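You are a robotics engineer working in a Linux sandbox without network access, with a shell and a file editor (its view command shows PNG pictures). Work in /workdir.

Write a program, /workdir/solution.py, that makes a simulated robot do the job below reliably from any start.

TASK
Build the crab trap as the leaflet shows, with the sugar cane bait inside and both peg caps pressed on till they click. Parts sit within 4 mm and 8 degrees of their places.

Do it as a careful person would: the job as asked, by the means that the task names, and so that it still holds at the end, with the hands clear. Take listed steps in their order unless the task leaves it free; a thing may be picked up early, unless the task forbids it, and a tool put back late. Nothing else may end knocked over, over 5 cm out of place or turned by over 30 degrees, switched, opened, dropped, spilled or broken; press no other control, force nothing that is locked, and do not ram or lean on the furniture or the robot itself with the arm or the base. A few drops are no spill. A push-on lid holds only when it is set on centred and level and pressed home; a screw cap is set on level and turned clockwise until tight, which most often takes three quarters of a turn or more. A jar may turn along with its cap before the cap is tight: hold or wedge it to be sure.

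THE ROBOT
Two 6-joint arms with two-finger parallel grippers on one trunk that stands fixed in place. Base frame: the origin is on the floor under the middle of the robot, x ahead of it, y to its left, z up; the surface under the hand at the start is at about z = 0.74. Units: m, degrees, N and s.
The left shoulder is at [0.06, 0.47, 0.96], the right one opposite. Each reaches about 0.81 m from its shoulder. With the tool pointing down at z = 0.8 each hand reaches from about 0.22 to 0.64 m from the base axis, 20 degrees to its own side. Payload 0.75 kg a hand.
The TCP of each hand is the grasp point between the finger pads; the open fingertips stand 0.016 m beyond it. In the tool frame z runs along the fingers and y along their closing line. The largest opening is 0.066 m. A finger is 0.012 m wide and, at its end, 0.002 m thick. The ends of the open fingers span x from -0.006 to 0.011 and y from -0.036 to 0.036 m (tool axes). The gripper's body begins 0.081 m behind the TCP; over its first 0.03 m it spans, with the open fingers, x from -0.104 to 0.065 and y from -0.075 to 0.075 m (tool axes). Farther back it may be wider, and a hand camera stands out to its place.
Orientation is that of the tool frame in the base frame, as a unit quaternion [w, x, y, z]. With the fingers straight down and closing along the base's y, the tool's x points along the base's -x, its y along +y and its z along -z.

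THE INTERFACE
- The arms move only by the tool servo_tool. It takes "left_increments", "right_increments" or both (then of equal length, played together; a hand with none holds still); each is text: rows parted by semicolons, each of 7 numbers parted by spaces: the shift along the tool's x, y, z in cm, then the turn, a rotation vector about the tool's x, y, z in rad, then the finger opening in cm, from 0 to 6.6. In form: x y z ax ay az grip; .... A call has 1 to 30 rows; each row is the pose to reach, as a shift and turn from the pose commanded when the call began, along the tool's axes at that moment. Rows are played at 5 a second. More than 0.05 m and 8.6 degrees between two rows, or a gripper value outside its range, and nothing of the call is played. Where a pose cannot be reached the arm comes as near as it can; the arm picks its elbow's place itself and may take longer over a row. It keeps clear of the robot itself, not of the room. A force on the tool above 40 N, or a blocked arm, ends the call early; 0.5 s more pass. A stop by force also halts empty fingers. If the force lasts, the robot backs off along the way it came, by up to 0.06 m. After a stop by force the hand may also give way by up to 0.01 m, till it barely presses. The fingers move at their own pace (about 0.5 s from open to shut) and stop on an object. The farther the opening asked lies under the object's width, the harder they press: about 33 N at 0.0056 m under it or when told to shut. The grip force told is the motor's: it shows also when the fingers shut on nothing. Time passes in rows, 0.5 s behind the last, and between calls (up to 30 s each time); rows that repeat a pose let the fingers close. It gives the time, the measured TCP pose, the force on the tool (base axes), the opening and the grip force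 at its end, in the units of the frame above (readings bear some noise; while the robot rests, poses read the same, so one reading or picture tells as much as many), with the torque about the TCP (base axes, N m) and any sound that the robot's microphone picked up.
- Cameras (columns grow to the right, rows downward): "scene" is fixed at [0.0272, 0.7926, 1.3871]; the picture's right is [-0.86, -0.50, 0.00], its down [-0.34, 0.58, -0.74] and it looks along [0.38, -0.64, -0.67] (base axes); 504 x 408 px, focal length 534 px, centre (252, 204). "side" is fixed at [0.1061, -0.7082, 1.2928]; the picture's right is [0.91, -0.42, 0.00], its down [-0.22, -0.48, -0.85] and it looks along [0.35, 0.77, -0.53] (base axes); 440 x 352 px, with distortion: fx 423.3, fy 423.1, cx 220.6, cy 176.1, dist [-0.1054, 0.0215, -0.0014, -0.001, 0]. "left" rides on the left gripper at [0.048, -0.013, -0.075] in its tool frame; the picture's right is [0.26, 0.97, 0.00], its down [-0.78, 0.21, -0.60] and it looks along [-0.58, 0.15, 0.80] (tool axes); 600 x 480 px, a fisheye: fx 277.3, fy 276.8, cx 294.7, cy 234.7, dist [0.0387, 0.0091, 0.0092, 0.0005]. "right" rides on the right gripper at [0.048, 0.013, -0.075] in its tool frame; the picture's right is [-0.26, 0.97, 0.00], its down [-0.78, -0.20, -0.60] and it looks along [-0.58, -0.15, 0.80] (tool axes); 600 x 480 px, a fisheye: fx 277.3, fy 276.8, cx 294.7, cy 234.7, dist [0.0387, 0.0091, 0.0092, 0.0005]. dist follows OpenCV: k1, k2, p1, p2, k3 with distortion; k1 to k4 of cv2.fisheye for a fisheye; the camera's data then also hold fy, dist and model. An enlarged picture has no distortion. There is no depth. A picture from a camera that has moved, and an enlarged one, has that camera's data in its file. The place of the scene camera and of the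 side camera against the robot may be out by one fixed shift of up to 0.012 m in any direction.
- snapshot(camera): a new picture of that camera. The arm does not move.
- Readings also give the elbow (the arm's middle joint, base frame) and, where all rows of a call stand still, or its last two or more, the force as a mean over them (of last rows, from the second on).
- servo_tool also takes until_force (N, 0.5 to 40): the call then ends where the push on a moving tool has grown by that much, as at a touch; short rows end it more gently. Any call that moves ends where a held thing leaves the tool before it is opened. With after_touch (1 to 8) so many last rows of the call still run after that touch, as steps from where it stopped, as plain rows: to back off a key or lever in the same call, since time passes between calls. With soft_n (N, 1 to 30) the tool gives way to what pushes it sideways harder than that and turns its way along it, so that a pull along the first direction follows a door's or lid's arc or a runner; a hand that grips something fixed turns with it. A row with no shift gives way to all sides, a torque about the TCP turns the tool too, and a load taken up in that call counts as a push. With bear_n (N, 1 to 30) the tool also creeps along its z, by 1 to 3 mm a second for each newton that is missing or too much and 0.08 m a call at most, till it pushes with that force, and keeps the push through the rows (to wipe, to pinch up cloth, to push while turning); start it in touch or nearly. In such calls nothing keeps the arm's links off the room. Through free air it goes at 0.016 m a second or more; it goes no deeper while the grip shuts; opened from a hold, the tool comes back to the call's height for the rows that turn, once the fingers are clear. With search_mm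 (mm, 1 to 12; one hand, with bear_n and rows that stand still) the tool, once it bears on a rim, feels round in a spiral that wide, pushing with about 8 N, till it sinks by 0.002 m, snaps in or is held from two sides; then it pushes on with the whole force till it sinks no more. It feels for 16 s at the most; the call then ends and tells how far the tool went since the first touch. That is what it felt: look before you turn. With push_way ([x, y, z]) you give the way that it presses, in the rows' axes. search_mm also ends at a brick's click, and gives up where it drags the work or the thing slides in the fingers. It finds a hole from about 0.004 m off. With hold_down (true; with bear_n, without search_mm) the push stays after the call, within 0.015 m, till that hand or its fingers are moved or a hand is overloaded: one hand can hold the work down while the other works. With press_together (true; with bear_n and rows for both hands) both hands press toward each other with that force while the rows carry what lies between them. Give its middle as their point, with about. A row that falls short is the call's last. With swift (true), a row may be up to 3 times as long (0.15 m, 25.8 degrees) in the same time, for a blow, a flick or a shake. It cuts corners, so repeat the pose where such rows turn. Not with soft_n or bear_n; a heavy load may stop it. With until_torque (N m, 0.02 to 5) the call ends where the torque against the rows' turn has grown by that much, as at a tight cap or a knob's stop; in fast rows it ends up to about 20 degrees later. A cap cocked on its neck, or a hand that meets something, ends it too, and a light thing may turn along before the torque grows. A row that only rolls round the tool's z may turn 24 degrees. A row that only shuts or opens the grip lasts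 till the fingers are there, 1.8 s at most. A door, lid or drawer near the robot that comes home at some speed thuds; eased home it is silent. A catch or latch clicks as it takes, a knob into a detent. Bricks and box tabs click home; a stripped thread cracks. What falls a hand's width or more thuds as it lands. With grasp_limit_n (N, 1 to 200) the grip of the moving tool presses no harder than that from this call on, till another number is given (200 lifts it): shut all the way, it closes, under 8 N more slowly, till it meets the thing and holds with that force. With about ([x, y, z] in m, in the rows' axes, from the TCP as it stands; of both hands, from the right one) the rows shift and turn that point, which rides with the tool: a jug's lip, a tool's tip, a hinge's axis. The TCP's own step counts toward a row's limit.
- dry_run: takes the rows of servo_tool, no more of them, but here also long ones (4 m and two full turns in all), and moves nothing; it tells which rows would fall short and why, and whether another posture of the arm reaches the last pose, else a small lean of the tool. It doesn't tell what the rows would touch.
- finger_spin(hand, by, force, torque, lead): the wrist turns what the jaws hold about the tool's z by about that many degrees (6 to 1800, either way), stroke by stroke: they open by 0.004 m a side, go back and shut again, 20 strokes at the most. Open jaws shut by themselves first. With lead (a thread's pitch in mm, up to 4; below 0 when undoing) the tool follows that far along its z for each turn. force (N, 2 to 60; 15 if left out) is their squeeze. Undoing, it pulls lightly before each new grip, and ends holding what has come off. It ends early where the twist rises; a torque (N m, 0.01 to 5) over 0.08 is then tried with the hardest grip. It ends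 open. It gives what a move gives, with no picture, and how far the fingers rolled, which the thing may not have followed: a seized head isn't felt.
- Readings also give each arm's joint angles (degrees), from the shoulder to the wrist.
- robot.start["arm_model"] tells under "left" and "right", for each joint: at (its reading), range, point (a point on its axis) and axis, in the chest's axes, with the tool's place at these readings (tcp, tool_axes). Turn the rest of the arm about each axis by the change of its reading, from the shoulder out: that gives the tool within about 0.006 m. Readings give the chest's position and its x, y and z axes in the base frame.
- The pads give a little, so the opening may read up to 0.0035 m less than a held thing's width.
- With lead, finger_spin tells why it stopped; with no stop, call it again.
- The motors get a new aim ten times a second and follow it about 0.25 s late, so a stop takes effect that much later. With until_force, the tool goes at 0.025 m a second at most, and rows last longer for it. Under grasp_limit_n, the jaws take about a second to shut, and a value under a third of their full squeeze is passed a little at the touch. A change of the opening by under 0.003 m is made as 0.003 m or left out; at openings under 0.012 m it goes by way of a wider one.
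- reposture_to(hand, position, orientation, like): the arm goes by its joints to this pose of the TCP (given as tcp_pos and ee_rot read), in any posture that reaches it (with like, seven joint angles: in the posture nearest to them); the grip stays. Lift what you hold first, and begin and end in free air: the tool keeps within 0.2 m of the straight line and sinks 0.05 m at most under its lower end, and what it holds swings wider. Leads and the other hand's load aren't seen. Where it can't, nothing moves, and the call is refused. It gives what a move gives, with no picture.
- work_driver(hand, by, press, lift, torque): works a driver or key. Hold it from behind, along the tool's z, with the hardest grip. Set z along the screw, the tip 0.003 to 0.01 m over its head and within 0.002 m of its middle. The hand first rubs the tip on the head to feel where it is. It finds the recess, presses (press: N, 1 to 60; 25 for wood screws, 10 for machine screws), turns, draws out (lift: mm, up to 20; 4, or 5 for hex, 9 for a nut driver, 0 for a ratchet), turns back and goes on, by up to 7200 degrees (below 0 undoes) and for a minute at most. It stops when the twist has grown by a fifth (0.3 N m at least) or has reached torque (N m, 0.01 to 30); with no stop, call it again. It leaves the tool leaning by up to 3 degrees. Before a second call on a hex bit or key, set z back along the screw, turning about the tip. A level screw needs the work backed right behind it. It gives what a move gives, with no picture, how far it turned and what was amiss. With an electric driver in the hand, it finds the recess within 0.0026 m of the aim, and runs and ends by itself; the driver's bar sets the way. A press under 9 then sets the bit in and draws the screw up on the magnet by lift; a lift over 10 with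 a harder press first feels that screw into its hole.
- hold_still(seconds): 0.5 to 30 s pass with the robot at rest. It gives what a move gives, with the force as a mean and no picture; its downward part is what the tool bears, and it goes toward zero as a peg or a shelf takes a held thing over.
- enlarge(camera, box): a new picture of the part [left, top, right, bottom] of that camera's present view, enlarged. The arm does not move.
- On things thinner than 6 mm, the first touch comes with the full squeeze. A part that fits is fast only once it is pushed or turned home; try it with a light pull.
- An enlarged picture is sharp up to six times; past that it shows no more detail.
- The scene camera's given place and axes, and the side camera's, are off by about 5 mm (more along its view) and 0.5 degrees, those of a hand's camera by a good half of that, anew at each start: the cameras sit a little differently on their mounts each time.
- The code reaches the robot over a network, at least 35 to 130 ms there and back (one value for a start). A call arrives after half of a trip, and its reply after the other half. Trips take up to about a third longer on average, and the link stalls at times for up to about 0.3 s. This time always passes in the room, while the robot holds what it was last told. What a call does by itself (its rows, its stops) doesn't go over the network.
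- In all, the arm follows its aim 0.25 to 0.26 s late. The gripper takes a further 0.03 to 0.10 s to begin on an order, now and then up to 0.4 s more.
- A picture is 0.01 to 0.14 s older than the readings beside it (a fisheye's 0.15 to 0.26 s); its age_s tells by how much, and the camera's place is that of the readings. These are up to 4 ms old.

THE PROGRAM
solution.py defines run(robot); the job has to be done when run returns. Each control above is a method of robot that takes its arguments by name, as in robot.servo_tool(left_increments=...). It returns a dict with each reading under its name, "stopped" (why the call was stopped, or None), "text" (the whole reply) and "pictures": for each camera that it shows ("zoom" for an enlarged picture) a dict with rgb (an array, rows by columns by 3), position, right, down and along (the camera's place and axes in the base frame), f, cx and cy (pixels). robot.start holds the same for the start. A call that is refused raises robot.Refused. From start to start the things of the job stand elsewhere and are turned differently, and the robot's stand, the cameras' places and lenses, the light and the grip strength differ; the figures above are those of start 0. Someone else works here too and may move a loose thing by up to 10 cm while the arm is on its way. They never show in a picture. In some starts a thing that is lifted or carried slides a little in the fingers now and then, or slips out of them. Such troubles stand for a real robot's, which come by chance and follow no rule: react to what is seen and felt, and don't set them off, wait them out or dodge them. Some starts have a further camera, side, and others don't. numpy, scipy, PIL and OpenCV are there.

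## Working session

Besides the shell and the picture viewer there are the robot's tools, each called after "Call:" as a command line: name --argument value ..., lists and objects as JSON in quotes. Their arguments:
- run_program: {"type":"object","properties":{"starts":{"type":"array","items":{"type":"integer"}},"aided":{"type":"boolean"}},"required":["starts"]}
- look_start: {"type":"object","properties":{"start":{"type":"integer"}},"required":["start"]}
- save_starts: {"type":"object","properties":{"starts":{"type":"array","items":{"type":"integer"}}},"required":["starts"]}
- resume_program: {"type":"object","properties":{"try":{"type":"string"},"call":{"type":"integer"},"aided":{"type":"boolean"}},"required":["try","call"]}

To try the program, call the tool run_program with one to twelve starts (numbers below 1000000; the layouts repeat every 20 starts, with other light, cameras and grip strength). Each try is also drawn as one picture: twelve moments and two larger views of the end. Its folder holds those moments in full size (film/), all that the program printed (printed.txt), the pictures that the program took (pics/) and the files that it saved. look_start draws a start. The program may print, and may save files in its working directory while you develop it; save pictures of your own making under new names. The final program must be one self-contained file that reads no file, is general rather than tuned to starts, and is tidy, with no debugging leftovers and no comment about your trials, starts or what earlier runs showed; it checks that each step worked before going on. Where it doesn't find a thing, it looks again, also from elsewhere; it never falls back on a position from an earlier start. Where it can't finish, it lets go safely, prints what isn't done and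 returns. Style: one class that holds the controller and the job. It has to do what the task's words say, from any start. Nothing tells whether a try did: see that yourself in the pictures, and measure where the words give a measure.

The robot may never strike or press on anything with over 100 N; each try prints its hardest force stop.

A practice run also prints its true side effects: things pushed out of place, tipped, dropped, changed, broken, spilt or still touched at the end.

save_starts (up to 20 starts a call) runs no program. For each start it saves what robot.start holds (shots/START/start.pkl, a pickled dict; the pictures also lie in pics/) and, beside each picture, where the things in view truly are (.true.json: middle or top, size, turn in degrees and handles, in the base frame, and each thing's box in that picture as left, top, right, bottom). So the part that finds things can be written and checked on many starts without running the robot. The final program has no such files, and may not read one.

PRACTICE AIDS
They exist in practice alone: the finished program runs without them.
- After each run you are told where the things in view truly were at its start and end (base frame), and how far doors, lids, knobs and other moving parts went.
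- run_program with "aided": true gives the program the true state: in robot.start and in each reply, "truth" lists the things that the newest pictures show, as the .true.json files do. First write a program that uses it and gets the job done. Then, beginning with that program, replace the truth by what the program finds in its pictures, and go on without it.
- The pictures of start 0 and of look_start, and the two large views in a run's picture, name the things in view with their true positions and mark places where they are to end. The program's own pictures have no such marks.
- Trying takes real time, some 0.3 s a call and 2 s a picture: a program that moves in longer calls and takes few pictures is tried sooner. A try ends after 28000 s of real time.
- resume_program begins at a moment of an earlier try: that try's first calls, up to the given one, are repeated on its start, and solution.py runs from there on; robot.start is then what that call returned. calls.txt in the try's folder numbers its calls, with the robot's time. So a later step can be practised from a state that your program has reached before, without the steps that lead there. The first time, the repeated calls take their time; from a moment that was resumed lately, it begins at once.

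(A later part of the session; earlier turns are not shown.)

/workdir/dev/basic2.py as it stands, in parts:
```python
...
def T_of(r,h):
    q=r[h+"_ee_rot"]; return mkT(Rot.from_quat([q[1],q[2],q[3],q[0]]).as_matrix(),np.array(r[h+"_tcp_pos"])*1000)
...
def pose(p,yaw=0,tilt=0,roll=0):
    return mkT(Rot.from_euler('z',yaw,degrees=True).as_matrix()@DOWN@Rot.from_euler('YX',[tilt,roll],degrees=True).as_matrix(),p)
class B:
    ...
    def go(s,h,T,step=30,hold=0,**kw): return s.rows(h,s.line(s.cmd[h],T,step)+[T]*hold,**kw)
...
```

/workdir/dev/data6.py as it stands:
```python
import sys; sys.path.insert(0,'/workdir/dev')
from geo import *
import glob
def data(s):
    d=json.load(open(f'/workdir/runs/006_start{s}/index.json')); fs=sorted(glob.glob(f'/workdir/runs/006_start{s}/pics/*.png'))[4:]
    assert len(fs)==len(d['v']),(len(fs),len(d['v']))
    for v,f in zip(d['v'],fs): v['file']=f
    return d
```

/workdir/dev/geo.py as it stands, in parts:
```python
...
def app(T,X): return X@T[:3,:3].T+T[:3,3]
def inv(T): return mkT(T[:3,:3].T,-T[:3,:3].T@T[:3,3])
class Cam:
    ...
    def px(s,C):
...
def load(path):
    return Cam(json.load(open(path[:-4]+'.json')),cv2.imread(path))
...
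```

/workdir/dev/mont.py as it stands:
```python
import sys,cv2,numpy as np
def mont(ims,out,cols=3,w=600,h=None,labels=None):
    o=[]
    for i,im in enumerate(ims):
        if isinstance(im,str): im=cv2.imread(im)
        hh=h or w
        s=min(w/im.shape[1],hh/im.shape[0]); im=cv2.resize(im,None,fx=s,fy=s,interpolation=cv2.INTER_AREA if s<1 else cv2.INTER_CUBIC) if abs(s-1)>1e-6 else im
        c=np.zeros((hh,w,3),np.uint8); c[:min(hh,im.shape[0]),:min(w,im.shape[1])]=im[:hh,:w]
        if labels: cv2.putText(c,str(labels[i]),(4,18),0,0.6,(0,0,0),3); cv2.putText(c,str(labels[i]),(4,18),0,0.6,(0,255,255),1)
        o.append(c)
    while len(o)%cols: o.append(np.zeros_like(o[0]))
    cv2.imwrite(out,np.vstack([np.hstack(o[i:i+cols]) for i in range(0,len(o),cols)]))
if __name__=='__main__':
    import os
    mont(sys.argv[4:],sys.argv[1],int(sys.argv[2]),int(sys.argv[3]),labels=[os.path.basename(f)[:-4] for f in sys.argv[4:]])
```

```bash
cd /workdir; cat dev/world.py dev/basic2.py
```

```text
import sys,pickle; sys.path.insert(0,'/workdir/dev')
from data6 import *
from parts import *
from basic import T_of
from mont import mont
np.set_printoptions(suppress=True,linewidth=160)
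S,MX=pickle.load(open('/workdir/dev/finger.pkl','rb'))
def nominal(h):
    s=1 if h=='left' else -1
    return mkT(Rot.from_euler('ZYZ',[s*165.1,36.7,-90],degrees=True).as_matrix(),[48.2,-s*12.8,-74.3])
def mount(s,h): M=nominal(h); x=MX[s,h]; return mkT(rv2R(x[3:])@M[:3,:3],M[:3,3]+x[:3])
PIECES=[[(8.5,0,16.5),(-1.2,0,16.5),(8.5,2,16.5),(-1,2,16),(18.5,5.5,-35),(19,24,-33),(-27,6.5,-55),(-20,24,-55)],
 [(x,y,z) for x,z in((18,-35),(24,-41),(26.5,-45),(27.3,-49),(26,-54),(20,-59),(-26,-58)) for y in(6.5,26)],
 [(x,y,z) for x in(-20,20) for y in(7.5,26.5) for z in(-55,-76)]]
def fmask(cam,M,w,grow=3):
    m=np.zeros((cam.h,cam.w),np.uint8); Mi=inv(M); t=np.linspace(0,1,8)[:,None,None]
    from scipy.spatial import ConvexHull
    for pc in PIECES:
        for s in(1,-1):
            V=app(Mi,(np.array(pc,float)+[0,w/2,0])*[1,s,1])
            if (V[:,2]<1).any():
                a,b=V[V[:,2]>=1],V[V[:,2]<1]; V=np.vstack([a]+[a+(q-a)*((a[:,2]-1)/(a[:,2]-q[2]))[:,None] for q in b])
            H=V[ConvexHull(V[:,:2]/V[:,2:]).vertices]; H=H/np.linalg.norm(H,axis=1,keepdims=True); P=(H[None]*(1-t)+np.roll(H,-1,0)[None]*t).transpose(1,0,2).reshape(-1,3)
            cv2.fillPoly(m,[np.clip(cam.px(P),-3e4,3e4).round().astype(np.int32)],1)
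    if cam.model=='fisheye':
        m[440:]=1; yy,xx=np.mgrid[:cam.h,:cam.w]; m[np.hypot(xx-cam.c[0],yy-cam.c[1])>315]=1
    return cv2.dilate(m,np.ones((2*grow+1,)*2,np.uint8))
def things(d,extra):
    W=[]
    for t in d['truth']:
        if t['name'] in NAME:
            T=mkT(Rz(t['yaw']),np.r_[t['centre'][:2],t['foot_top_z'][0]]*1000); W.append([NAME[t['name']],T])
    if extra:
        st=[T for n,T in W if n=='stick'][0]; W.append(['tray',mkT(Rz(-90),[st[0,3],st[1,3],740])]); W.append(['rack',mkT(Rz(-90),[st[0,3]+120,st[1,3]-512,740])])
    return W
def views(s,d):
    V=[]
    for v in d['v']:
        cam=load(v['file']); T=T_of({'a_ee_rot':v['rot'],'a_tcp_pos':v['p']},'a'); T[:3,3]*=1000; M=mount(s,v['h'])
        V.append(dict(v,cam=cam,tool=T,C=T@M,mount=M,mask=fmask(cam,M,v['w']*1000,3 if cam.model else 7)))
    return V
def visible(W,P,v,tp):
    cam=v['cam']; C=v['C']; out=[]; SH=[FN[n](P[n]) for n,T in W]; eyes=[app(inv(T),C[:3,3]) for n,T in W]
    for i,(n,T) in enumerate(W):
        X,D=pts(SH[i],tp[n],eyes[i]); M=inv(C)@T; Xc=app(M,X); uv=cam.px(Xc)
        ok=(Xc[:,2]>20)&(uv>4).all(1)&(uv[:,0]<cam.w-5)&(uv[:,1]<cam.h-5); k=np.flatnonzero(ok); k=k[v['mask'][uv[k,1].astype(int),uv[k,0].astype(int)]==0]
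        for j,(n2,T2) in enumerate(W):
            if len(k) and np.linalg.norm(T2[:3,3]-T[:3,3])<300: k=k[~blocked(np.array(SH[j]['box'],float).reshape(-1,6),np.array(SH[j].get('cyl',[]),float).reshape(-1,5),app(inv(T2)@T,X[k]),eyes[j])]
        dd=cam.px(app(M,X[k]+D[k]*.5))-uv[k]; L=np.linalg.norm(dd,axis=1,keepdims=True)+1e-9
        out.append(dict(k=k,X=X[k],uv=uv[k],n=np.c_[-dd[:,1],dd[:,0]]/L,eye=eyes[i]))
    return out
def edge_maps(cam,blur):
    gx=cv2.Sobel(cam.im,cv2.CV_32F,1,0)/4; gy=cv2.Sobel(cam.im,cv2.CV_32F,0,1)/4; mag=np.sqrt((gx**2+gy**2).sum(2)); E=[]
    for k in range(8):
        g=np.linalg.norm(gx*np.cos(k*np.pi/8)+gy*np.sin(k*np.pi/8),axis=2); g=((g/(mag+1e-3))**8*g/(g+20)).astype(np.float32); E.append(cv2.GaussianBlur(g,(0,0),blur)-cv2.GaussianBlur(g,(0,0),blur*5))
    return np.array(E)
def search(W,P,v,tp,span=7):
    O=visible(W,P,v,tp); cam=v['cam']; Xc=np.vstack([app(inv(v['C'])@T,o['X']) for o,(n,T) in zip(O,W)]); n=np.vstack([o['n'] for o in O])
    if len(n)<30: return 0
    k=np.random.default_rng(0).permutation(len(n))[:400]; Xc=Xc[k]; n=n[k]; b=np.round(np.arctan2(n[:,1],n[:,0])/np.pi*8).astype(int)%8
    E=edge_maps(cam,2*cam.f[0]/277); g=np.radians(np.arange(-span,span+.1,.6)); H=np.array(np.meshgrid(g,g,g[::2])).reshape(3,-1).T
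    uv=cam.px(np.einsum('hij,nj->hni',Rot.from_rotvec(H).as_matrix(),Xc)).round().astype(int); sc=E[b,np.clip(uv[...,1],0,cam.h-1),np.clip(uv[...,0],0,cam.w-1)].mean(1); i=sc.argmax()
    v['C']=v['C']@mkT(rv2R(-H[i])); return sc[i]
def fit(sets,P,free,sigs,movew=True):
    keys=[(n,k) for n in free for k in P[n]]; nf=len(keys); nw=[len(W) for W,V in sets]; N=nf+3*sum(nw)
    for sig in sigs:
        tp={n:topo(FN[n](P[n]),5.) for n in P}; H=np.diag(np.r_[np.full(nf,.3),np.tile([2,2,1e4],sum(nw))]*(1 if movew else 1e9)); g=np.zeros(N); st=[]; o0=nf
        for W,V in sets:
            for v in V:
                cam=v['cam']; O=visible(W,P,v,tp); A=np.zeros((6+N,6+N)); b=np.zeros(6+N); Ci=inv(v['C']); ws=[]; sg=sig*(1 if cam.model else 1.7)
                for i,(o,(n,T)) in enumerate(zip(O,W)):
                    if len(o['k'])<5: continue
                    r,w=match(cam,o['uv'],o['n'],sg); ws.append(w); Xc=app(Ci@T,o['X'])
                    G=np.stack([((cam.px(Xc+e*.05)-o['uv'])*o['n']).sum(1)/.05 for e in np.eye(3)],1); Go=G@(Ci@T)[:3,:3]
                    J=[-G,-np.cross(Xc,G)]; idx=list(range(6))
                    if n in free:
                        for k in P[n]:
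                            q=dict(P[n]); q[k]+=.01; J.append((Go*(pts(FN[n](q),tp[n],o['eye'])[0][o['k']]-o['X'])).sum(1,keepdims=True)/.01); idx.append(6+keys.index((n,k)))
                    J+=[Go[:,:2],np.cross(o['X'],Go)[:,2:]]; idx+=[6+o0+3*i+a for a in range(3)]
                    J=np.hstack(J); w=w*.3/max(sg,1.5)**2; A[np.ix_(idx,idx)]+=J.T@(J*w[:,None]); b[idx]+=J.T@(w*r)
                v['nq']=sum(len(w) for w in ws); v['qual']=np.concatenate(ws).mean() if ws else 0
                A[:6,:6]+=np.diag([.02]*3+[500]*3); Ai=np.linalg.inv(A[:6,:6]); st.append((v,Ai,A[:6,6:],b[:6])); v['cov']=Ai
                H+=A[6:,6:]-A[6:,:6]@Ai@A[:6,6:]; g+=b[6:]-A[6:,:6]@Ai@b[:6]
            o0+=3*len(W)
        d=np.linalg.solve(H,g)*1.3
        for (n,k),x in zip(keys,d): P[n][k]+=x
        o0=nf
        for W,V in sets:
            for w in W: w[1]=w[1]@mkT(rv2R([0,0,d[o0+2]]),[d[o0],d[o0+1],0]); o0+=3
        for v,Ai,B,b in st: x=Ai@(b*1.3-B@d); v['C']=v['C']@mkT(rv2R(x[3:]),x[:3])
def draw(W,P,v,z=1):
    im=v['cam'].bgr.copy(); c,_=cv2.findContours(v['mask'],cv2.RETR_LIST,cv2.CHAIN_APPROX_SIMPLE); cv2.drawContours(im,c,-1,(255,0,255),1)
    for o in visible(W,P,v,{n:topo(FN[n](P[n]),5.) for n in P}):
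        for u in o['uv']: cv2.circle(im,tuple((u*16).astype(int)),12,(255,255,0),-1,cv2.LINE_AA,4)
    return im
def ortho(v,z,x0,x1,y0,y1,k=3):
    X,Y=np.meshgrid(np.arange(x0,x1,1/k),np.arange(y0,y1,1/k),indexing='ij'); uv=v['cam'].px(app(inv(v['C']),np.stack([X,Y,0*X+z],-1))).astype(np.float32)
    im=cv2.remap(v['cam'].bgr,uv[...,0],uv[...,1],cv2.INTER_CUBIC)
    for x in range(x0,x1,20):
        cv2.putText(im,str(x),(0,(x-x0)*k+5),0,.45,(0,255,255),1)
        for y in range(y0,y1,20): cv2.circle(im,((y-y0)*k,(x-x0)*k),2,(255,255,0),-1)
    for y in range(y0,y1,20): cv2.putText(im,str(y),((y-y0)*k-12,22),0,.45,(0,255,255),1)
    return im
if __name__=='__main__':
    d=data(0); W=things(d,0); V=[v for v in views(0,d) if v['kind']!='zoom']; P={n:dict(p) for n,p in P0.items()}; tp={n:topo(FN[n](P[n]),5.) for n in P}
    V=[V[i] for i in(0,1,4,5,8,10,42,43,46,47,50,52)]
    for v in V: v['s']=search(W,P,v,tp)
    fit([(W,V)],P,[],(5,4,4,3,3,2,2,1.5,1,1),False)
    for v in V: D=inv(v['tool'])@v['C']@inv(v['mount']); print(v['h'],round(v['s'],3),v['nq'],round(v['qual'],2),D[:3,3].round(1),np.degrees(Rot.from_matrix(D[:3,:3]).as_rotvec()).round(2))
    mont([draw(W,P,v) for v in V[::2]],'pics/m.png',3,600,480); pickle.dump((W,V),open('dev/tmp.pkl','wb'))
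import numpy as np, time, pickle, json
from scipy.spatial.transform import Rotation as Rot
def rv2R(v): return Rot.from_rotvec(v).as_matrix()
def mkT(R=None,p=None):
    T=np.eye(4)
    if R is not None: T[:3,:3]=R
    if p is not None: T[:3,3]=p
    return T
def inv(T): return mkT(T[:3,:3].T,-T[:3,:3].T@T[:3,3])
def fk(q,s,full=False):
    q=np.radians(q); T=mkT(rv2R([0,0,s*q[0]]),[60,-s*470,960]); F=[T]
    for ax,a,p in(((0,1,0),q[1],(0,0,0)),((0,1,0),q[2],(60,0,300)),((0,0,1),s*q[3],(0,0,200)),((0,1,0),q[4],(0,0,100)),((0,0,1),s*q[5],(0,0,104.7))):
        T=T@mkT(rv2R(np.array(ax)*a),p); F.append(T)
    T=T@mkT(None,[0,0,95])
    return (T,F) if full else T
def jac(q,s):
    T,F=fk(q,s,True); ax=[F[0][:3,2]*s,F[1][:3,1],F[2][:3,1],F[3][:3,2]*s,F[4][:3,1],F[5][:3,2]*s]
    return np.array([np.r_[np.cross(a,T[:3,3]-f[:3,3]),a] for a,f in zip(ax,F)]).T
def ik(T,q,s):
    q=np.array(q,float)
    for _ in range(6):
        A=fk(q,s); q+=np.degrees(np.linalg.solve(jac(q,s),np.r_[T[:3,3]-A[:3,3],Rot.from_matrix(T[:3,:3]@A[:3,:3].T).as_rotvec()]))
    return q
def T_of(r,h):
    q=r[h+"_ee_rot"]; return mkT(Rot.from_quat([q[1],q[2],q[3],q[0]]).as_matrix(),np.array(r[h+"_tcp_pos"])*1000)
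DOWN=np.diag([-1.,1,-1])
def pose(p,yaw=0,tilt=0,roll=0):
    return mkT(Rot.from_euler('z',yaw,degrees=True).as_matrix()@DOWN@Rot.from_euler('YX',[tilt,roll],degrees=True).as_matrix(),p)
class B:
    def __init__(s,robot):
        s.r=robot; s.last=robot.start; s.cmd={h:T_of(robot.start,h) for h in('left','right')}; s.g={'left':6.6,'right':6.6}; s.log=[]
    def q(s,h): return np.delete(s.last[h+'_joint angles'],2)
    def rows(s,h,Ts,tag='',grip=None,**kw):
        if grip is not None: s.g[h]=grip
        rows=[]
        for T in Ts:
            D=inv(s.cmd[h])@T; rows.append(list(D[:3,3]/10)+list(Rot.from_matrix(D[:3,:3]).as_rotvec())+[s.g[h]])
        r=s.r.servo_tool(**{h+"_increments":";".join(" ".join("%.5f"%v for v in w) for w in rows)},**kw)
        s.cmd[h]=Ts[-1]; s.last=r; s.note(h,tag,Ts); return r
    def note(s,h,tag,Ts=None):
        r=s.last; s.log.append(dict(h=h,tag=tag,rows=Ts,cmd=s.cmd[h],T=T_of(r,h),q=s.q(h),t=r['time'],F=r[h+'_force'],Tq=r[h+'_ft_torque'],stopped=r['stopped'],text=r['text']))
    def line(s,A,T,step=30):
        D=inv(A)@T; rv=Rot.from_matrix(D[:3,:3]).as_rotvec(); n=int(max(1,np.ceil(np.linalg.norm(D[:3,3])/step),np.ceil(np.linalg.norm(rv)/0.14)))
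        return [A@mkT(rv2R(rv*k/n),D[:3,3]*k/n) for k in range(1,n+1)]
    def go(s,h,T,step=30,hold=0,**kw): return s.rows(h,s.line(s.cmd[h],T,step)+[T]*hold,**kw)
    def wait(s,h,t,tag='wait'): s.last=s.r.hold_still(seconds=t); s.note(h,tag)
```

View /workdir/start0/pics/000_scene.png

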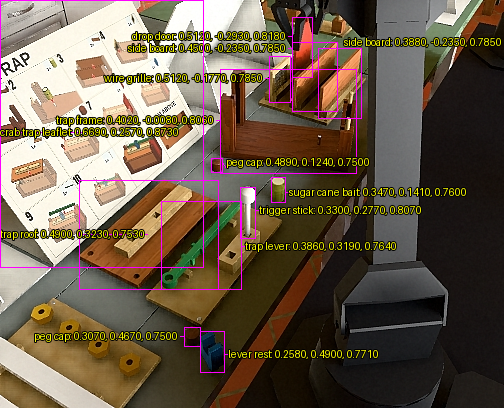

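View /workdir/start0/pics/000_left.png

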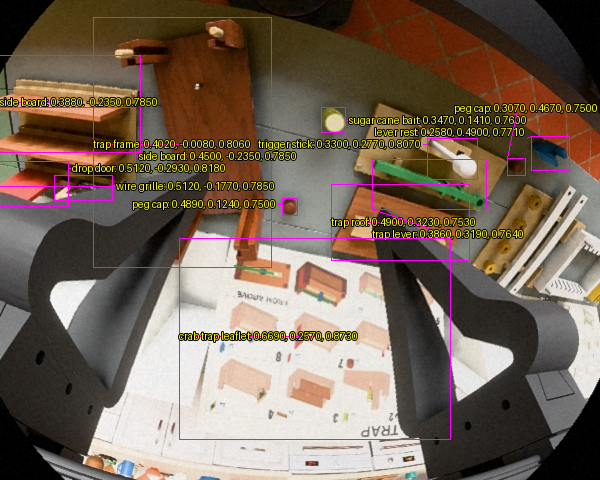

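```bash
cd /workdir; cat dev/data6.py dev/finger1.py; python3 -c "
import pickle;P=pickle.load(open('dev/fit6.pkl','rb'))
P=P[0] if isinstance(P,tuple) else P
for n,p in P.items(): print(n,{k:round(float(v),2) for k,v in p.items()})
"; ls runs/003_start0/pics runs/004_start0/pics | head -60; ls shots/*/pics/*side.png
```

```text
import sys; sys.path.insert(0,'/workdir/dev')
from geo import *
import glob
def data(s):
    d=json.load(open(f'/workdir/runs/006_start{s}/index.json')); fs=sorted(glob.glob(f'/workdir/runs/006_start{s}/pics/*.png'))[4:]
    assert len(fs)==len(d['v']),(len(fs),len(d['v']))
    for v,f in zip(d['v'],fs): v['file']=f
    return d
import sys,pickle; sys.path.insert(0,'/workdir/dev')
from data6 import *
from basic import T_of
from mont import mont
from scipy.optimize import least_squares
np.set_printoptions(suppress=True,linewidth=160)
def nominal(h):
    s=1 if h=='left' else -1
    return mkT(Rot.from_euler('ZYZ',[s*165.1,36.7,-90],degrees=True).as_matrix(),[48.2,-s*12.8,-74.3])
G={}
for s in range(20):
    st=pickle.load(open(f'shots/{s}/start.pkl','rb'))
    for h in('left','right'):
        p=st['pictures'][h]; G[s,h]=[(Cam(p,p['rgb'][...,::-1].copy()),66.)]
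for s in(0,4,13):
    for v in data(s)['v']:
        if v['kind']=='finger' and v['w']>0.005: G[s,v['h']].append((load(v['file']),v['w']*1000))
S=np.array([[13,.3,15.9,4.3,0,14.8],[4.3,0,14.8,-4,2.5,-12],[-4,2.5,-12,-15,7,-52],[6.4,2.2,-1.9,-12.4,7.1,-55.4],[6.4,2.2,-1.9,14.8,6.4,-43.2],[13,.3,15.9,23,5.8,-34],[13.1,2,15.9,24.8,19.2,-35.2],[-12.4,7.1,-55.4,16,7.5,-56]])
f=np.linspace(.1,.9,14)
def P_of(S,w):
    P=S[:,None,:3]+(S[:,None,3:]-S[:,None,:3])*f[None,:,None]; D=np.repeat((S[:,3:]-S[:,:3])[:,None],len(f),1); P=P.reshape(-1,3)+[0,w/2,0]; D=D.reshape(-1,3); D=D/np.linalg.norm(D,axis=1,keepdims=True)
    return np.vstack([P,P*[1,-1,1]]),np.vstack([D,D*[1,-1,1]])
def Mof(h,x): M=nominal(h); return inv(mkT(rv2R(x[3:])@M[:3,:3],M[:3,3]+x[:3]))
def obs(cam,M,S,w):
    P,D=P_of(S,w); uv=cam.px(app(M,P)); d=cam.px(app(M,P+D*.3))-uv; return P,uv,np.c_[-d[:,1],d[:,0]]/np.linalg.norm(d,axis=1,keepdims=True)
X={}
for k,L in G.items():
    cam,w=L[0]; gx=cv2.Sobel(cam.im,cv2.CV_32F,1,0).mean(2)/4; gy=cv2.Sobel(cam.im,cv2.CV_32F,0,1).mean(2)/4
    m=np.hypot(gx,gy); gx=cv2.GaussianBlur(gx/(m+30),(0,0),1.5); gy=cv2.GaussianBlur(gy/(m+30),(0,0),1.5)
    best=(0,)
    for dx in np.arange(-4,14,1.):
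      for dy in np.arange(-7,8,1.):
        for dz in np.arange(-12,12,1.5):
            x=np.array([dx,dy,dz,0,0,0]); M=Mof(k[1],x) if dz==-12 else M
            if dz>-12: M=M.copy(); M[:3,3]-=M[:3,2]*1.5
            _,uv,n=obs(cam,M,S,w); q=np.clip(uv.round().astype(int),0,[599,479]); sc=np.abs(gx[q[:,1],q[:,0]]*n[:,0]+gy[q[:,1],q[:,0]]*n[:,1]).mean()
            if sc>best[0]: best=(sc,x)
    X[k]=best[1]
m=np.mean(list(X.values()),0)
for k in X: X[k]-=m
S[:,[0,3]]-=m[0]; S[:,[2,5]]-=m[2]
pri=np.array([3,3,4,.005,.005,.005]); S0=S.copy()
for sig in(4,4,3,3,2,2,2,1.5,1.5,1,1,1,1):
    nf=S.size; H=np.eye(nf)/4; g=(S0-S).ravel()/4; st={}
    for k,L in G.items():
        A=np.zeros((6+nf,6+nf)); b=np.zeros(6+nf); x=X[k]; M=Mof(k[1],x)
        for cam,w in L:
            P,uv,n=obs(cam,M,S,w); r,W=match(cam,uv,n,sig); J=[]
            for i in range(6):
                e=np.zeros(6); e[i]=.05 if i<3 else 5e-4; J.append(((cam.px(app(Mof(k[1],x+e),P))-uv)*n).sum(1)/e[i])
            for i in range(nf):
                S2=S.copy(); S2.flat[i]+=.05; J.append(((cam.px(app(M,P_of(S2,w)[0]))-uv)*n).sum(1)/.05)
            J=np.array(J).T; W=W*.3/max(sig,1.5)**2; A+=J.T@(J*W[:,None]); b+=J.T@(W*r)
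        A[:6,:6]+=np.diag(1/pri**2); b[:6]-=x/pri**2; Ai=np.linalg.inv(A[:6,:6]); st[k]=(Ai,A[:6,6:],b[:6]); H+=A[6:,6:]-A[6:,:6]@Ai@A[:6,6:]; g+=b[6:]-A[6:,:6]@Ai@b[:6]
    d=np.linalg.solve(H,g); S+=d.reshape(S.shape)
    for k,s in st.items(): X[k]=X[k]+s[0]@(s[2]-s[1]@d)
print(S.round(2)); A=np.array(list(X.values())); A[:,3:]*=57.3; print(A.mean(0).round(2),A.std(0).round(2)); print(A[0::2].mean(0).round(2),A[1::2].mean(0).round(2)); print(A[:10].round(2))
pickle.dump((S,X),open('dev/finger.pkl','wb'))
ims=[]
for k,i in(((13,'left'),0),((13,'left'),3),((4,'right'),1),((4,'right'),4)):
    cam,w=G[k][i]; im=cv2.resize((255*(cam.bgr/255.)**.6).astype(np.uint8),None,fx=1.5,fy=1.5)
    for u in obs(cam,Mof(k[1],X[k]),S,w)[1]: cv2.circle(im,tuple(((u*1.5+.25)*16).astype(int)),20,(255,255,0),-1,cv2.LINE_AA,4)
    ims.append(im[180:])
mont(ims,'pics/m.png',2,900,540)
runs/003_start0/pics:
000_left.json
000_left.png
000_right.json
000_right.png
000_scene.json
000_scene.png
000_side.json
000_side.png
001_zoom.json
001_zoom.png
002_zoom.json
002_zoom.png
003_zoom.json
003_zoom.png
004_zoom.json
004_zoom.png
005_zoom.json
005_zoom.png
006_zoom.json
006_zoom.png
007_zoom.json
007_zoom.png
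008_zoom.json
008_zoom.png
009_zoom.json
009_zoom.png
010_zoom.json
010_zoom.png
011_zoom.json
011_zoom.png

runs/004_start0/pics:
000_left.json
000_left.png
000_right.json
000_right.png
000_scene.json
000_scene.png
000_side.json
000_side.png
002_left.json
002_left.png
003_zoom.json
003_zoom.png
004_zoom.json
004_zoom.png
005_zoom.json
005_zoom.png
018_left.json
018_left.png
shots/0/pics/000_side.png
shots/1/pics/000_side.png
shots/10/pics/000_side.png
shots/11/pics/000_side.png
shots/12/pics/000_side.png
shots/13/pics/000_side.png
shots/14/pics/000_side.png
shots/15/pics/000_side.png
shots/16/pics/000_side.png
shots/17/pics/000_side.png
shots/18/pics/000_side.png
shots/19/pics/000_side.png
shots/2/pics/000_side.png
shots/3/pics/000_side.png
shots/4/pics/000_side.png
shots/5/pics/000_side.png
shots/6/pics/000_side.png
shots/7/pics/000_side.png
shots/8/pics/000_side.png
shots/9/pics/000_side.pngTraceback (most recent call last):
  File "<string>", line 2, in <module>
    import pickle;P=pickle.load(open('dev/fit6.pkl','rb'))
                    ~~~~~~~~~~~^^^^^^^^^^^^^^^^^^^^^^^^^^^
ModuleNotFoundError: No module named 'geo'
```

```bash
cd /workdir; python3 - <<'E'
import json,glob
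for s in range(20):
    d={}
    for f in glob.glob(f'shots/{s}/pics/*.true.json'):
        j=json.load(open(f)); j=j if isinstance(j,list) else j.get('things',j)
        for t in j: d[(t['name'],tuple(t['centre']))]=t
    if s==0: print(t)
    print(s,' | '.join('%s %d,%d%s'%(n.split()[-1],c[0]*1000,c[1]*1000,(' %d'%t['yaw']) if n in('trap frame','trap roof','trap lever','lever rest') else '') for (n,c),t in sorted(d.items()) if n in('trap frame','trap roof','trap lever','lever rest','peg cap','sugar cane bait','trigger stick')))
E
```

```text
{'name': 'crab trap leaflet', 'centre': [0.669, 0.257, 0.873], 'size': [0.42, 0.193, 0.265], 'yaw': -90.0, 'tilt': 0, 'foot_top_z': [0.74, 1.005], 'box': [179, 238, 450, 439]}
0 rest 258,490 63 | cap 307,467 | cap 489,124 | bait 347,141 | frame 402,-8 19 | lever 386,319 -90 | roof 490,323 -90 | stick 330,277
1 rest 353,368 -178 | cap 271,211 | cap 390,483 | bait 284,323 | frame 362,44 122 | lever 393,318 -92 | roof 490,323 -90 | stick 330,277
2 rest 436,416 83 | cap 375,315 | cap 393,132 | bait 427,66 | frame 561,34 -94 | lever 491,287 -94 | roof 592,345 -90 | stick 430,277
3 rest 309,278 69 | cap 233,173 | cap 422,540 | bait 275,531 | frame 377,99 -81 | lever 220,514 86 | roof 440,373 -90 | stick 280,327
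4 rest 211,404 -47 | cap 228,188 | cap 243,282 | bait 318,135 | frame 432,103 -83 | lever 336,369 -90 | roof 440,373 -90 | stick 280,327
5 rest 254,379 10 | cap 319,436 | cap 512,126 | bait 260,289 | frame 411,-12 -28 | lever 386,269 -90 | roof 490,273 -90 | stick 330,227
6 rest 327,472 -169 | cap 319,284 | cap 356,582 | bait 359,235 | frame 509,132 -95 | lever 436,419 -90 | roof 532,491 96 | stick 380,377
7 rest 271,123 -154 | cap 270,229 | cap 278,271 | bait 300,6 | frame 423,-9 -80 | lever 386,269 -90 | roof 493,315 -91 | stick 330,227
8 rest 317,285 -149 | cap 328,392 | cap 434,560 | bait 377,147 | frame 510,146 -84 | lever 436,419 -90 | roof 540,423 -90 | stick 380,377
9 rest 259,257 -80 | cap 266,-2 | cap 273,418 | bait 270,137 | frame 430,98 177 | lever 386,319 -90 | roof 490,323 -90 | stick 330,277
10 rest 250,85 4 | cap 213,298 | cap 345,23 | bait 459,46 | frame 365,-82 -6 | lever 337,221 -90 | roof 441,196 -90 | stick 280,177
11 rest 342,456 -168 | cap 225,361 | cap 457,134 | bait 232,308 | frame 315,61 80 | lever 336,319 -90 | roof 440,323 -90 | stick 280,277
12 rest 313,409 151 | cap 227,183 | cap 317,319 | bait 323,-34 | frame 334,83 0 | lever 312,479 -180 | roof 440,323 -90 | stick 280,277
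13 rest 207,240 146 | cap 224,172 | cap 229,126 | bait 214,408 | frame 382,40 58 | lever 336,319 -90 | roof 440,323 -90 | stick 280,277
14 rest 262,128 -24 | cap 314,424 | cap 334,-87 | bait 319,101 | frame 437,-6 -89 | lever 386,269 -90 | roof 490,313 -88 | stick 330,227
15 rest 380,543 -70 | cap 377,490 | cap 625,555 | bait 521,247 | frame 511,92 163 | lever 486,419 -90 | roof 587,409 -89 | stick 430,377
16 rest 305,358 27 | cap 343,287 | cap 517,59 | bait 358,31 | frame 474,-82 9 | lever 428,115 -9 | roof 540,273 -90 | stick 380,227
17 rest 364,267 -88 | cap 335,191 | cap 360,397 | bait 287,14 | frame 436,81 -93 | lever 368,533 -10 | roof 490,373 -90 | stick 330,327
18 rest 369,420 168 | cap 324,499 | cap 421,149 | bait 401,45 | frame 533,93 -97 | lever 436,369 -90 | roof 540,373 -90 | stick 380,327
19 rest 306,116 -105 | cap 214,230 | cap 313,533 | bait 244,126 | frame 418,103 85 | lever 337,369 -95 | roof 441,365 -91 | stick 280,327
```

```bash
cd /workdir; cd dev; python3 -c "
import pickle;P=pickle.load(open('fit6.pkl','rb'))
P=P[0] if isinstance(P,tuple) else P
for n,p in P.items(): print(n,{k:round(float(v),2) for k,v in p.items()})
"; cd ..; python3 dev/mont.py pics/m.png 4 500 shots/{0,1,2,3,5,7,9,10}/pics/000_side.png
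```

```text
frame {'X': 124.27, 'Y': 59.0, 'W': 23.67, 'g': 9.17, 'gd': 7.21, 'cx': 112.31, 'cy': 47.25, 'base': 15.04, 'short': 91.25, 'px': 112.5, 'py': 47.18, 'pr': 3.99, 'ptop': 113.59, 'pch': 0.5, 'sx': -64.02, 'sr': 0.77, 'stop': 35.63}
roof {'t': 9.48, 'b0': -76.53, 'b1': 98.63, 'bw': 14.07, 'h1': -48.5, 'w1': 6.35, 'h2': 13.52, 'w2': 5.9, 'px': -98.99, 'py': 47.05, 'pr': 4.17}
rest {'tx': 5.0, 'ty': 5.73, 'th': 20.07, 'X': 8.58, 'Y': 13.93, 'seat': 45.42, 'gap': 7.09}
lever {'R': 11.27, 'r': 6.02, 'w': 5.93, 'h': 11.22, 'l1': -44.6, 'l2': -17.42, 'lw': 2.76, 'ly': 10.63}
stick {'r': 4.62, 'R': 11.16, 'neck': 100.19, 'ch': 3.44}
door {'t': 3.47, 'w': 41.53, 'n': 125.92, 'nw': 7.31}
grille {'lo': 12.53, 'hi': 62.54, 'iw': 30.73}
board {'L': 106.56, 't': 3.16}
cap {'R': 10.25, 'ch': 3.25}
bait {'R': 11.51}
tray {'x0': -167.85, 'x1': 81.91, 'y0': -21.85, 'y1': 78.18, 'b0': -68.16, 'b1': 16.84, 'bw': 13.97, 'bh': 31.7, 'w1': 5.29, 'h2': -51.35, 'w2': 6.2, 'sa': 26.99, 'sb': -103.16, 'sw': 4.88, 's0': 40.78, 's1': 72.89}
rack {'L': 114.8, 'y0': -85.07, 'y1': 84.52, 'l': 99.8, 'g': 4.42, 'o': 14.65, 'h': 25.54}
```

View /workdir/pics/m.png

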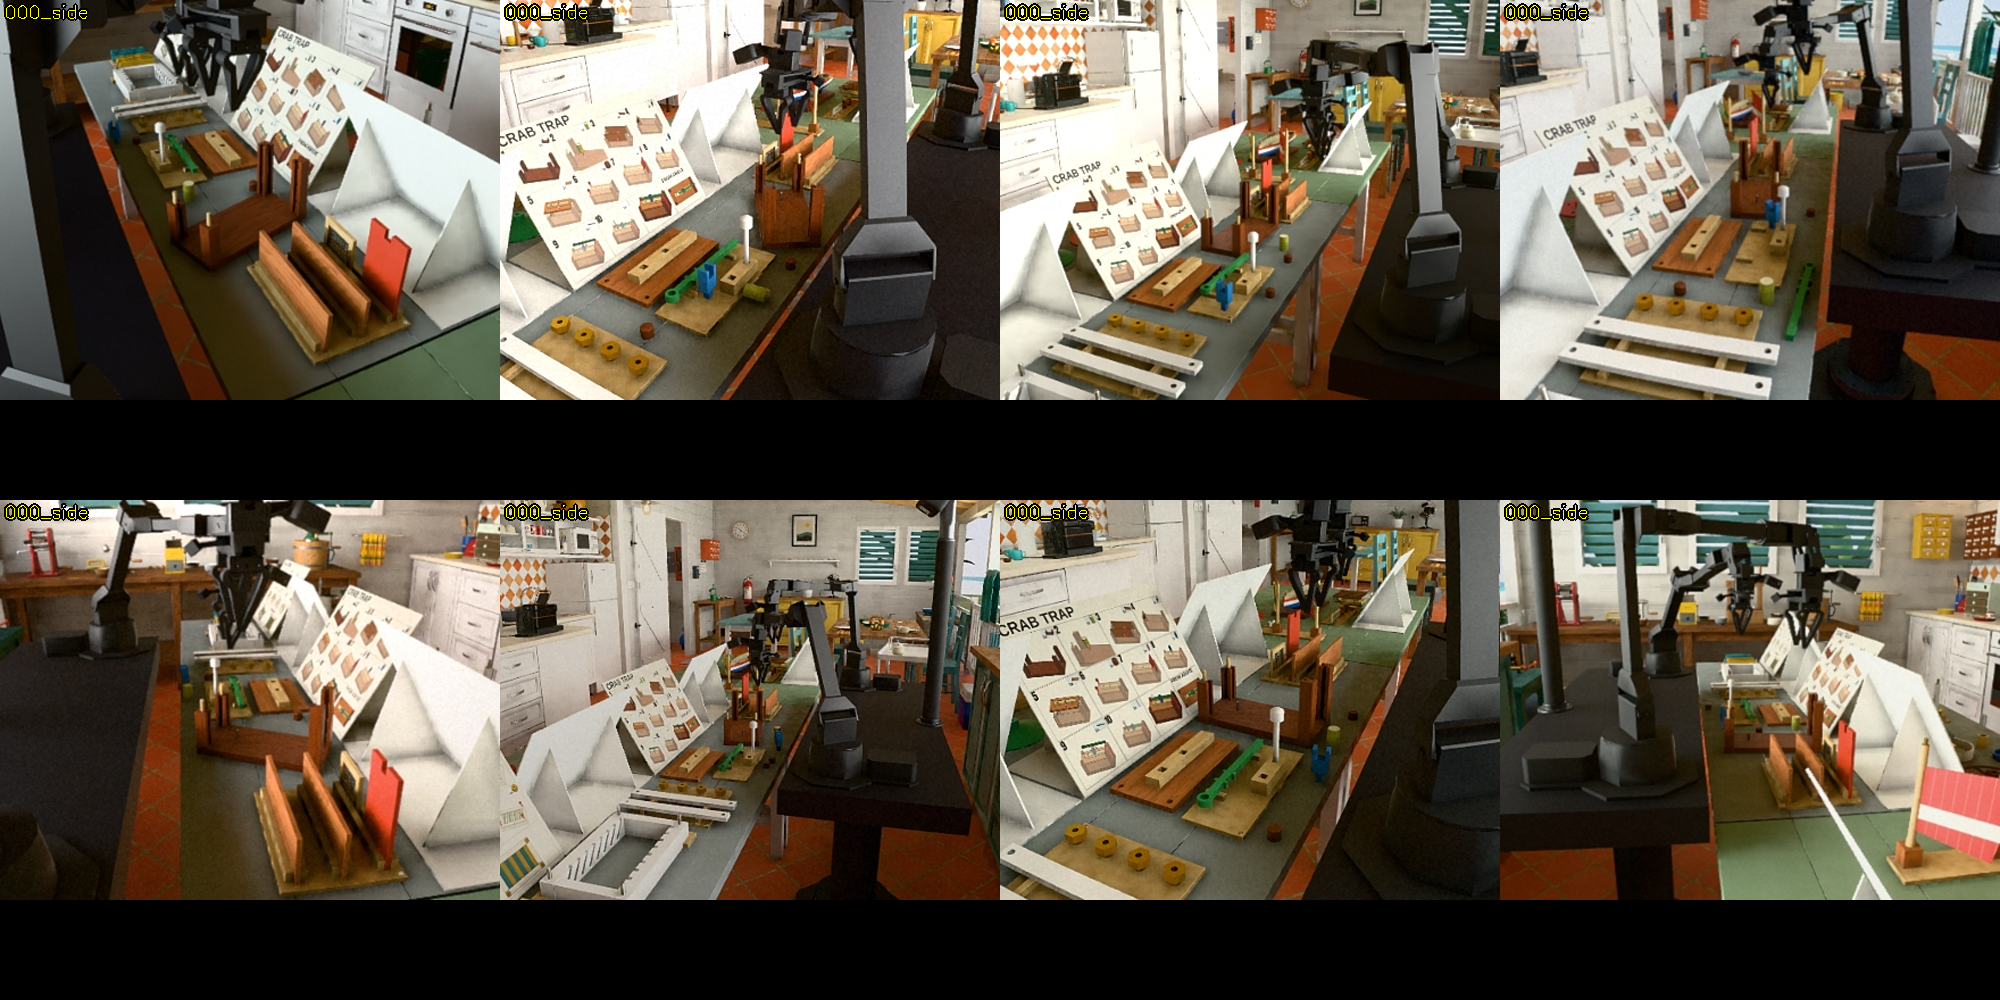

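```bash
cd /workdir; cat dev/basic2.py > solution.py; cat >> solution.py <<'E'

def run(robot):
    b=B(robot); out=[]
    sc=robot.start['pictures']['side']
    b.go('left',pose([300,250,1100]))
    for yaw in (0,-90):
        b.go('right',pose([330,-250,1000],yaw),hold=3)
        T=T_of(b.last,'right'); P=(T@[0,0,-90,1])[:3]/1000-np.array(sc['position']); z=P@sc['along']
        u=sc['cx']+sc['f']*(P@sc['right'])/z; v=sc['cy']+sc['f']*(P@sc['down'])/z; r=sc['f']*0.17/z
        robot.enlarge(camera='side',box=[int(u-r),max(0,int(v-r)),int(u+r),int(v+r)]); out.append(T)
    pickle.dump(out,open('T.pkl','wb'))
E
```

```text
(no output)
```

Call:
run_program --starts '[10]'

```text
start 10: the program ran to its end; ended at 8 s after 5 calls; force stops 0; side effects: none; picture: runs/009_start10/film.png
truly, at the start (base frame, m): trap frame middle [0.365, -0.082, 0.806], turned -6.0 degrees; sugar cane bait middle [0.459, 0.046, 0.76], turned 165.0 degrees; side board middle [0.338, -0.335, 0.785], turned -90.0 degrees; side board middle [0.4, -0.335, 0.785], turned -90.0 degrees; wire grille middle [0.462, -0.277, 0.785], turned 0.0 degrees; trap roof middle [0.441, 0.196, 0.753], turned -90.0 degrees; drop door middle [0.462, -0.393, 0.818], turned 0.0 degrees; lever rest middle [0.25, 0.085, 0.771], turned 4.0 degrees; trap lever middle [0.337, 0.221, 0.764], turned -90.0 degrees; trigger stick middle [0.28, 0.177, 0.807], turned -90.0 degrees; peg cap middle [0.345, 0.023, 0.75], turned -111.0 degrees; peg cap middle [0.213, 0.298, 0.75], turned -28.0 degrees; hummingbird feeder leaflet middle [0.621, -0.267, 0.873], turned 90.0 degrees; crab trap leaflet middle [0.619, 0.157, 0.873], turned -90.0 degrees; mainsail middle [0.517, -0.727, 0.851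], turned 90.0 degrees
truly, at the end (base frame, m): trap frame middle [0.365, -0.082, 0.806], turned -6.0 degrees; sugar cane bait middle [0.459, 0.046, 0.76], turned 165.0 degrees; side board middle [0.338, -0.335, 0.785], turned -90.0 degrees; side board middle [0.4, -0.335, 0.785], turned -90.0 degrees; wire grille middle [0.462, -0.277, 0.785], turned 0.0 degrees; trap roof middle [0.441, 0.196, 0.753], turned -90.0 degrees; drop door middle [0.462, -0.393, 0.818], turned 0.0 degrees; lever rest middle [0.25, 0.085, 0.771], turned 4.0 degrees; trap lever middle [0.337, 0.221, 0.764], turned -90.0 degrees; trigger stick middle [0.28, 0.177, 0.807], turned -90.0 degrees; peg cap middle [0.345, 0.023, 0.75], turned -111.0 degrees; peg cap middle [0.213, 0.298, 0.75], turned -28.0 degrees; hummingbird feeder leaflet middle [0.621, -0.267, 0.873], turned 90.0 degrees; brass thumb nut middle [0.297, 0.45, 0.757], turned -90.0 degrees; brass thumb nut middle [0.35, 0.45, 0.757], turned -90.0 degrees; brass thumb nut middle [0.403, 0.45, 0.757], turned -90.0 degrees
```

```bash
cd /workdir; python3 - <<'E'
import sys,glob,pickle; sys.path.insert(0,'dev')
from geo import *
from mont import mont
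Ts=pickle.load(open('runs/009_start10/T.pkl','rb')); ims=[]
for T,f in zip(Ts,sorted(glob.glob('runs/009_start10/pics/*zoom.png'))):
    c=load(f); ax=0 if not ims else 1
    A,Z=np.meshgrid(np.arange(-140,140,1/3),np.arange(-240,40,1/3)); P=np.zeros(A.shape+(3,)); P[...,ax]=A; P[...,2]=Z
    uv=c.px(app(inv(c.T),app(T,P)/1000)).astype(np.float32); im=cv2.remap(c.bgr,uv[...,0],uv[...,1],cv2.INTER_CUBIC); im=(255*(im/255.)**.55).astype(np.uint8)
    for a in range(-120,140,20):
        cv2.putText(im,str(a),((a+140)*3-14,14),0,.45,(0,255,255),1)
        for z in range(-220,40,20): cv2.circle(im,((a+140)*3,(z+240)*3),2,(255,255,0),-1); cv2.putText(im,str(z),(0,(z+240)*3+4),0,.45,(0,255,255),1)
    ims.append(im)
cv2.imwrite('pics/m.png',np.hstack(ims))
E
```

```text
(no output)
```

View /workdir/pics/m.png

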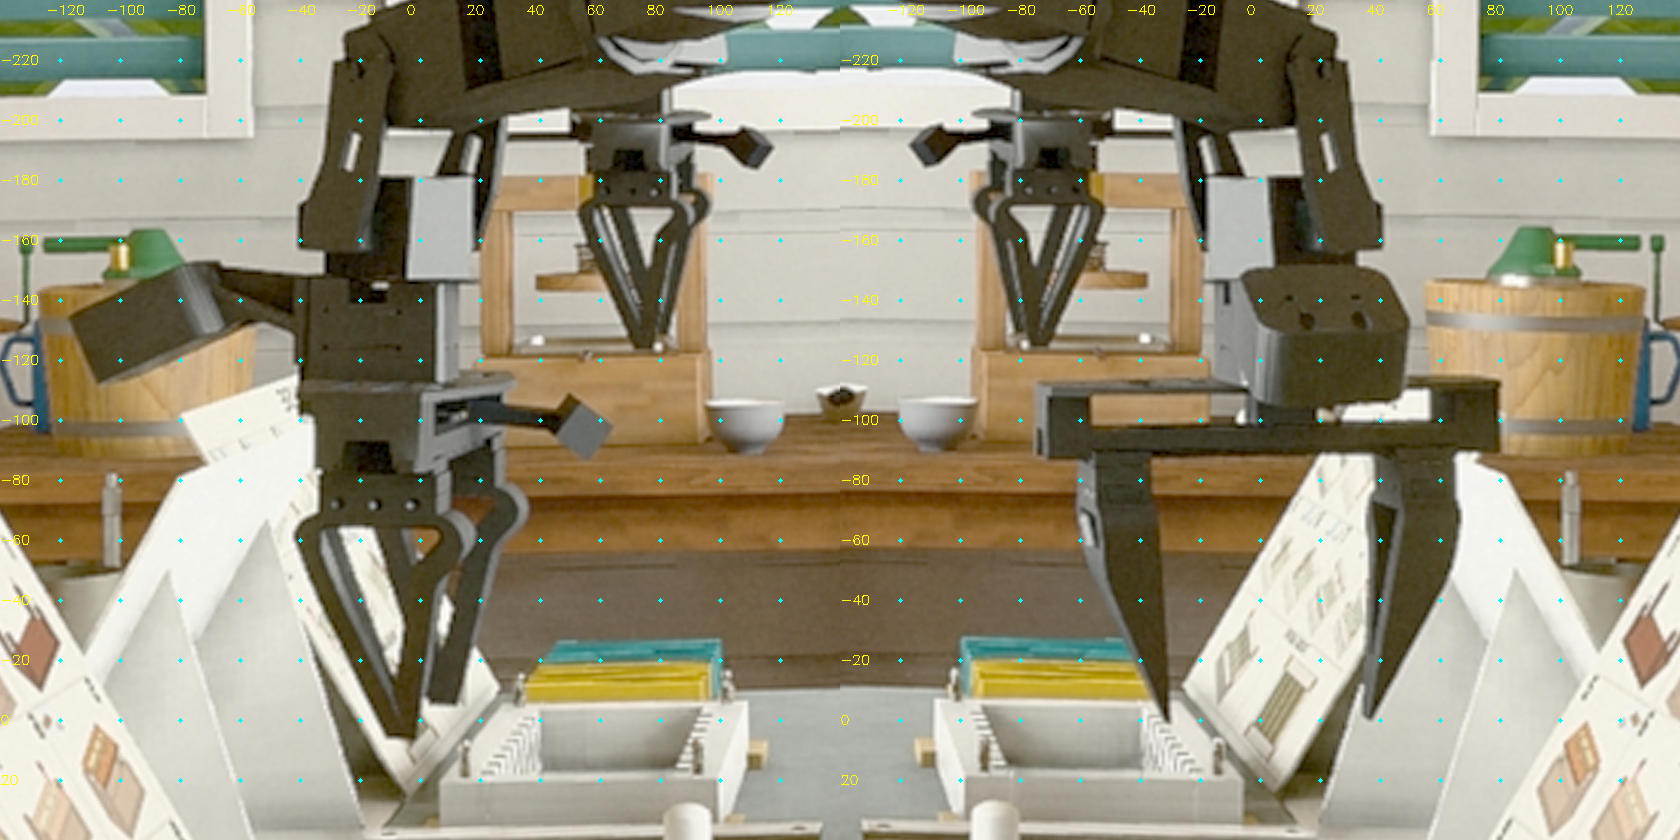

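```bash
cd /workdir; python3 - <<'E'
import sys,glob,json; sys.path.insert(0,'dev')
from geo import *
from mont import mont
best={}
for f in glob.glob('runs/00[356]_*/pics/*.png'):
    d=json.load(open(f[:-4]+'.json'))
    s=int(f.split('start')[1].split('/')[0]); tr={}
    if 'zoom' not in f or '006' in f.split('/')[1]: continue
    for g in glob.glob(f'shots/{s}/pics/*.true.json'):
        j=json.load(open(g)); j=j if isinstance(j,list) else j['things']
        for t in j: tr[t['name'],tuple(t['centre'])]=t
    c=load(f)
    for (n,p),t in tr.items():
        if n in('peg cap','trigger stick','sugar cane bait'):
            p=np.array(p)+[0,0,.045*(n=='trigger stick')]; X=app(inv(c.T),p); u=c.px(X); sc=c.f[0]/X[2]/1000
            if X[2]>0 and 60<u[0]<c.w-60 and 60<u[1]<c.h-60: best.setdefault(n,[]).append((sc,f,u))
ims=[]
for n,L in best.items():
    L.sort(key=lambda a:-a[0])
    for sc,f,u in L[:5]:
        im=cv2.imread(f); r=int(38*sc); M=np.array([[200/r,0,200-u[0]*200/r],[0,200/r,200-u[1]*200/r]]); im=cv2.warpAffine(im,M,(400,400),flags=cv2.INTER_CUBIC); ims.append((255*(im/255.)**.7).astype(np.uint8)); print(n,round(sc,2),f)
mont(ims,'pics/m.png',5,400,400)
E
```

```text
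trigger stick 2.98 runs/005_start4/pics/009_zoom.png
trigger stick 2.97 runs/005_start0/pics/009_zoom.png
trigger stick 2.91 runs/005_start1/pics/009_zoom.png
trigger stick 2.61 runs/005_start3/pics/012_zoom.png
trigger stick 2.61 runs/005_start3/pics/016_zoom.png
peg cap 4.33 runs/005_start0/pics/007_zoom.png
peg cap 2.64 runs/005_start4/pics/009_zoom.png
peg cap 2.53 runs/005_start1/pics/009_zoom.png
peg cap 2.38 runs/005_start13/pics/007_zoom.png
peg cap 2.35 runs/005_start0/pics/011_zoom.png
sugar cane bait 2.65 runs/005_start1/pics/009_zoom.png
sugar cane bait 2.48 runs/005_start0/pics/009_zoom.png
sugar cane bait 2.29 runs/005_start0/pics/012_zoom.png
sugar cane bait 1.94 runs/005_start3/pics/008_zoom.png
sugar cane bait 1.86 runs/005_start1/pics/008_zoom.png
```

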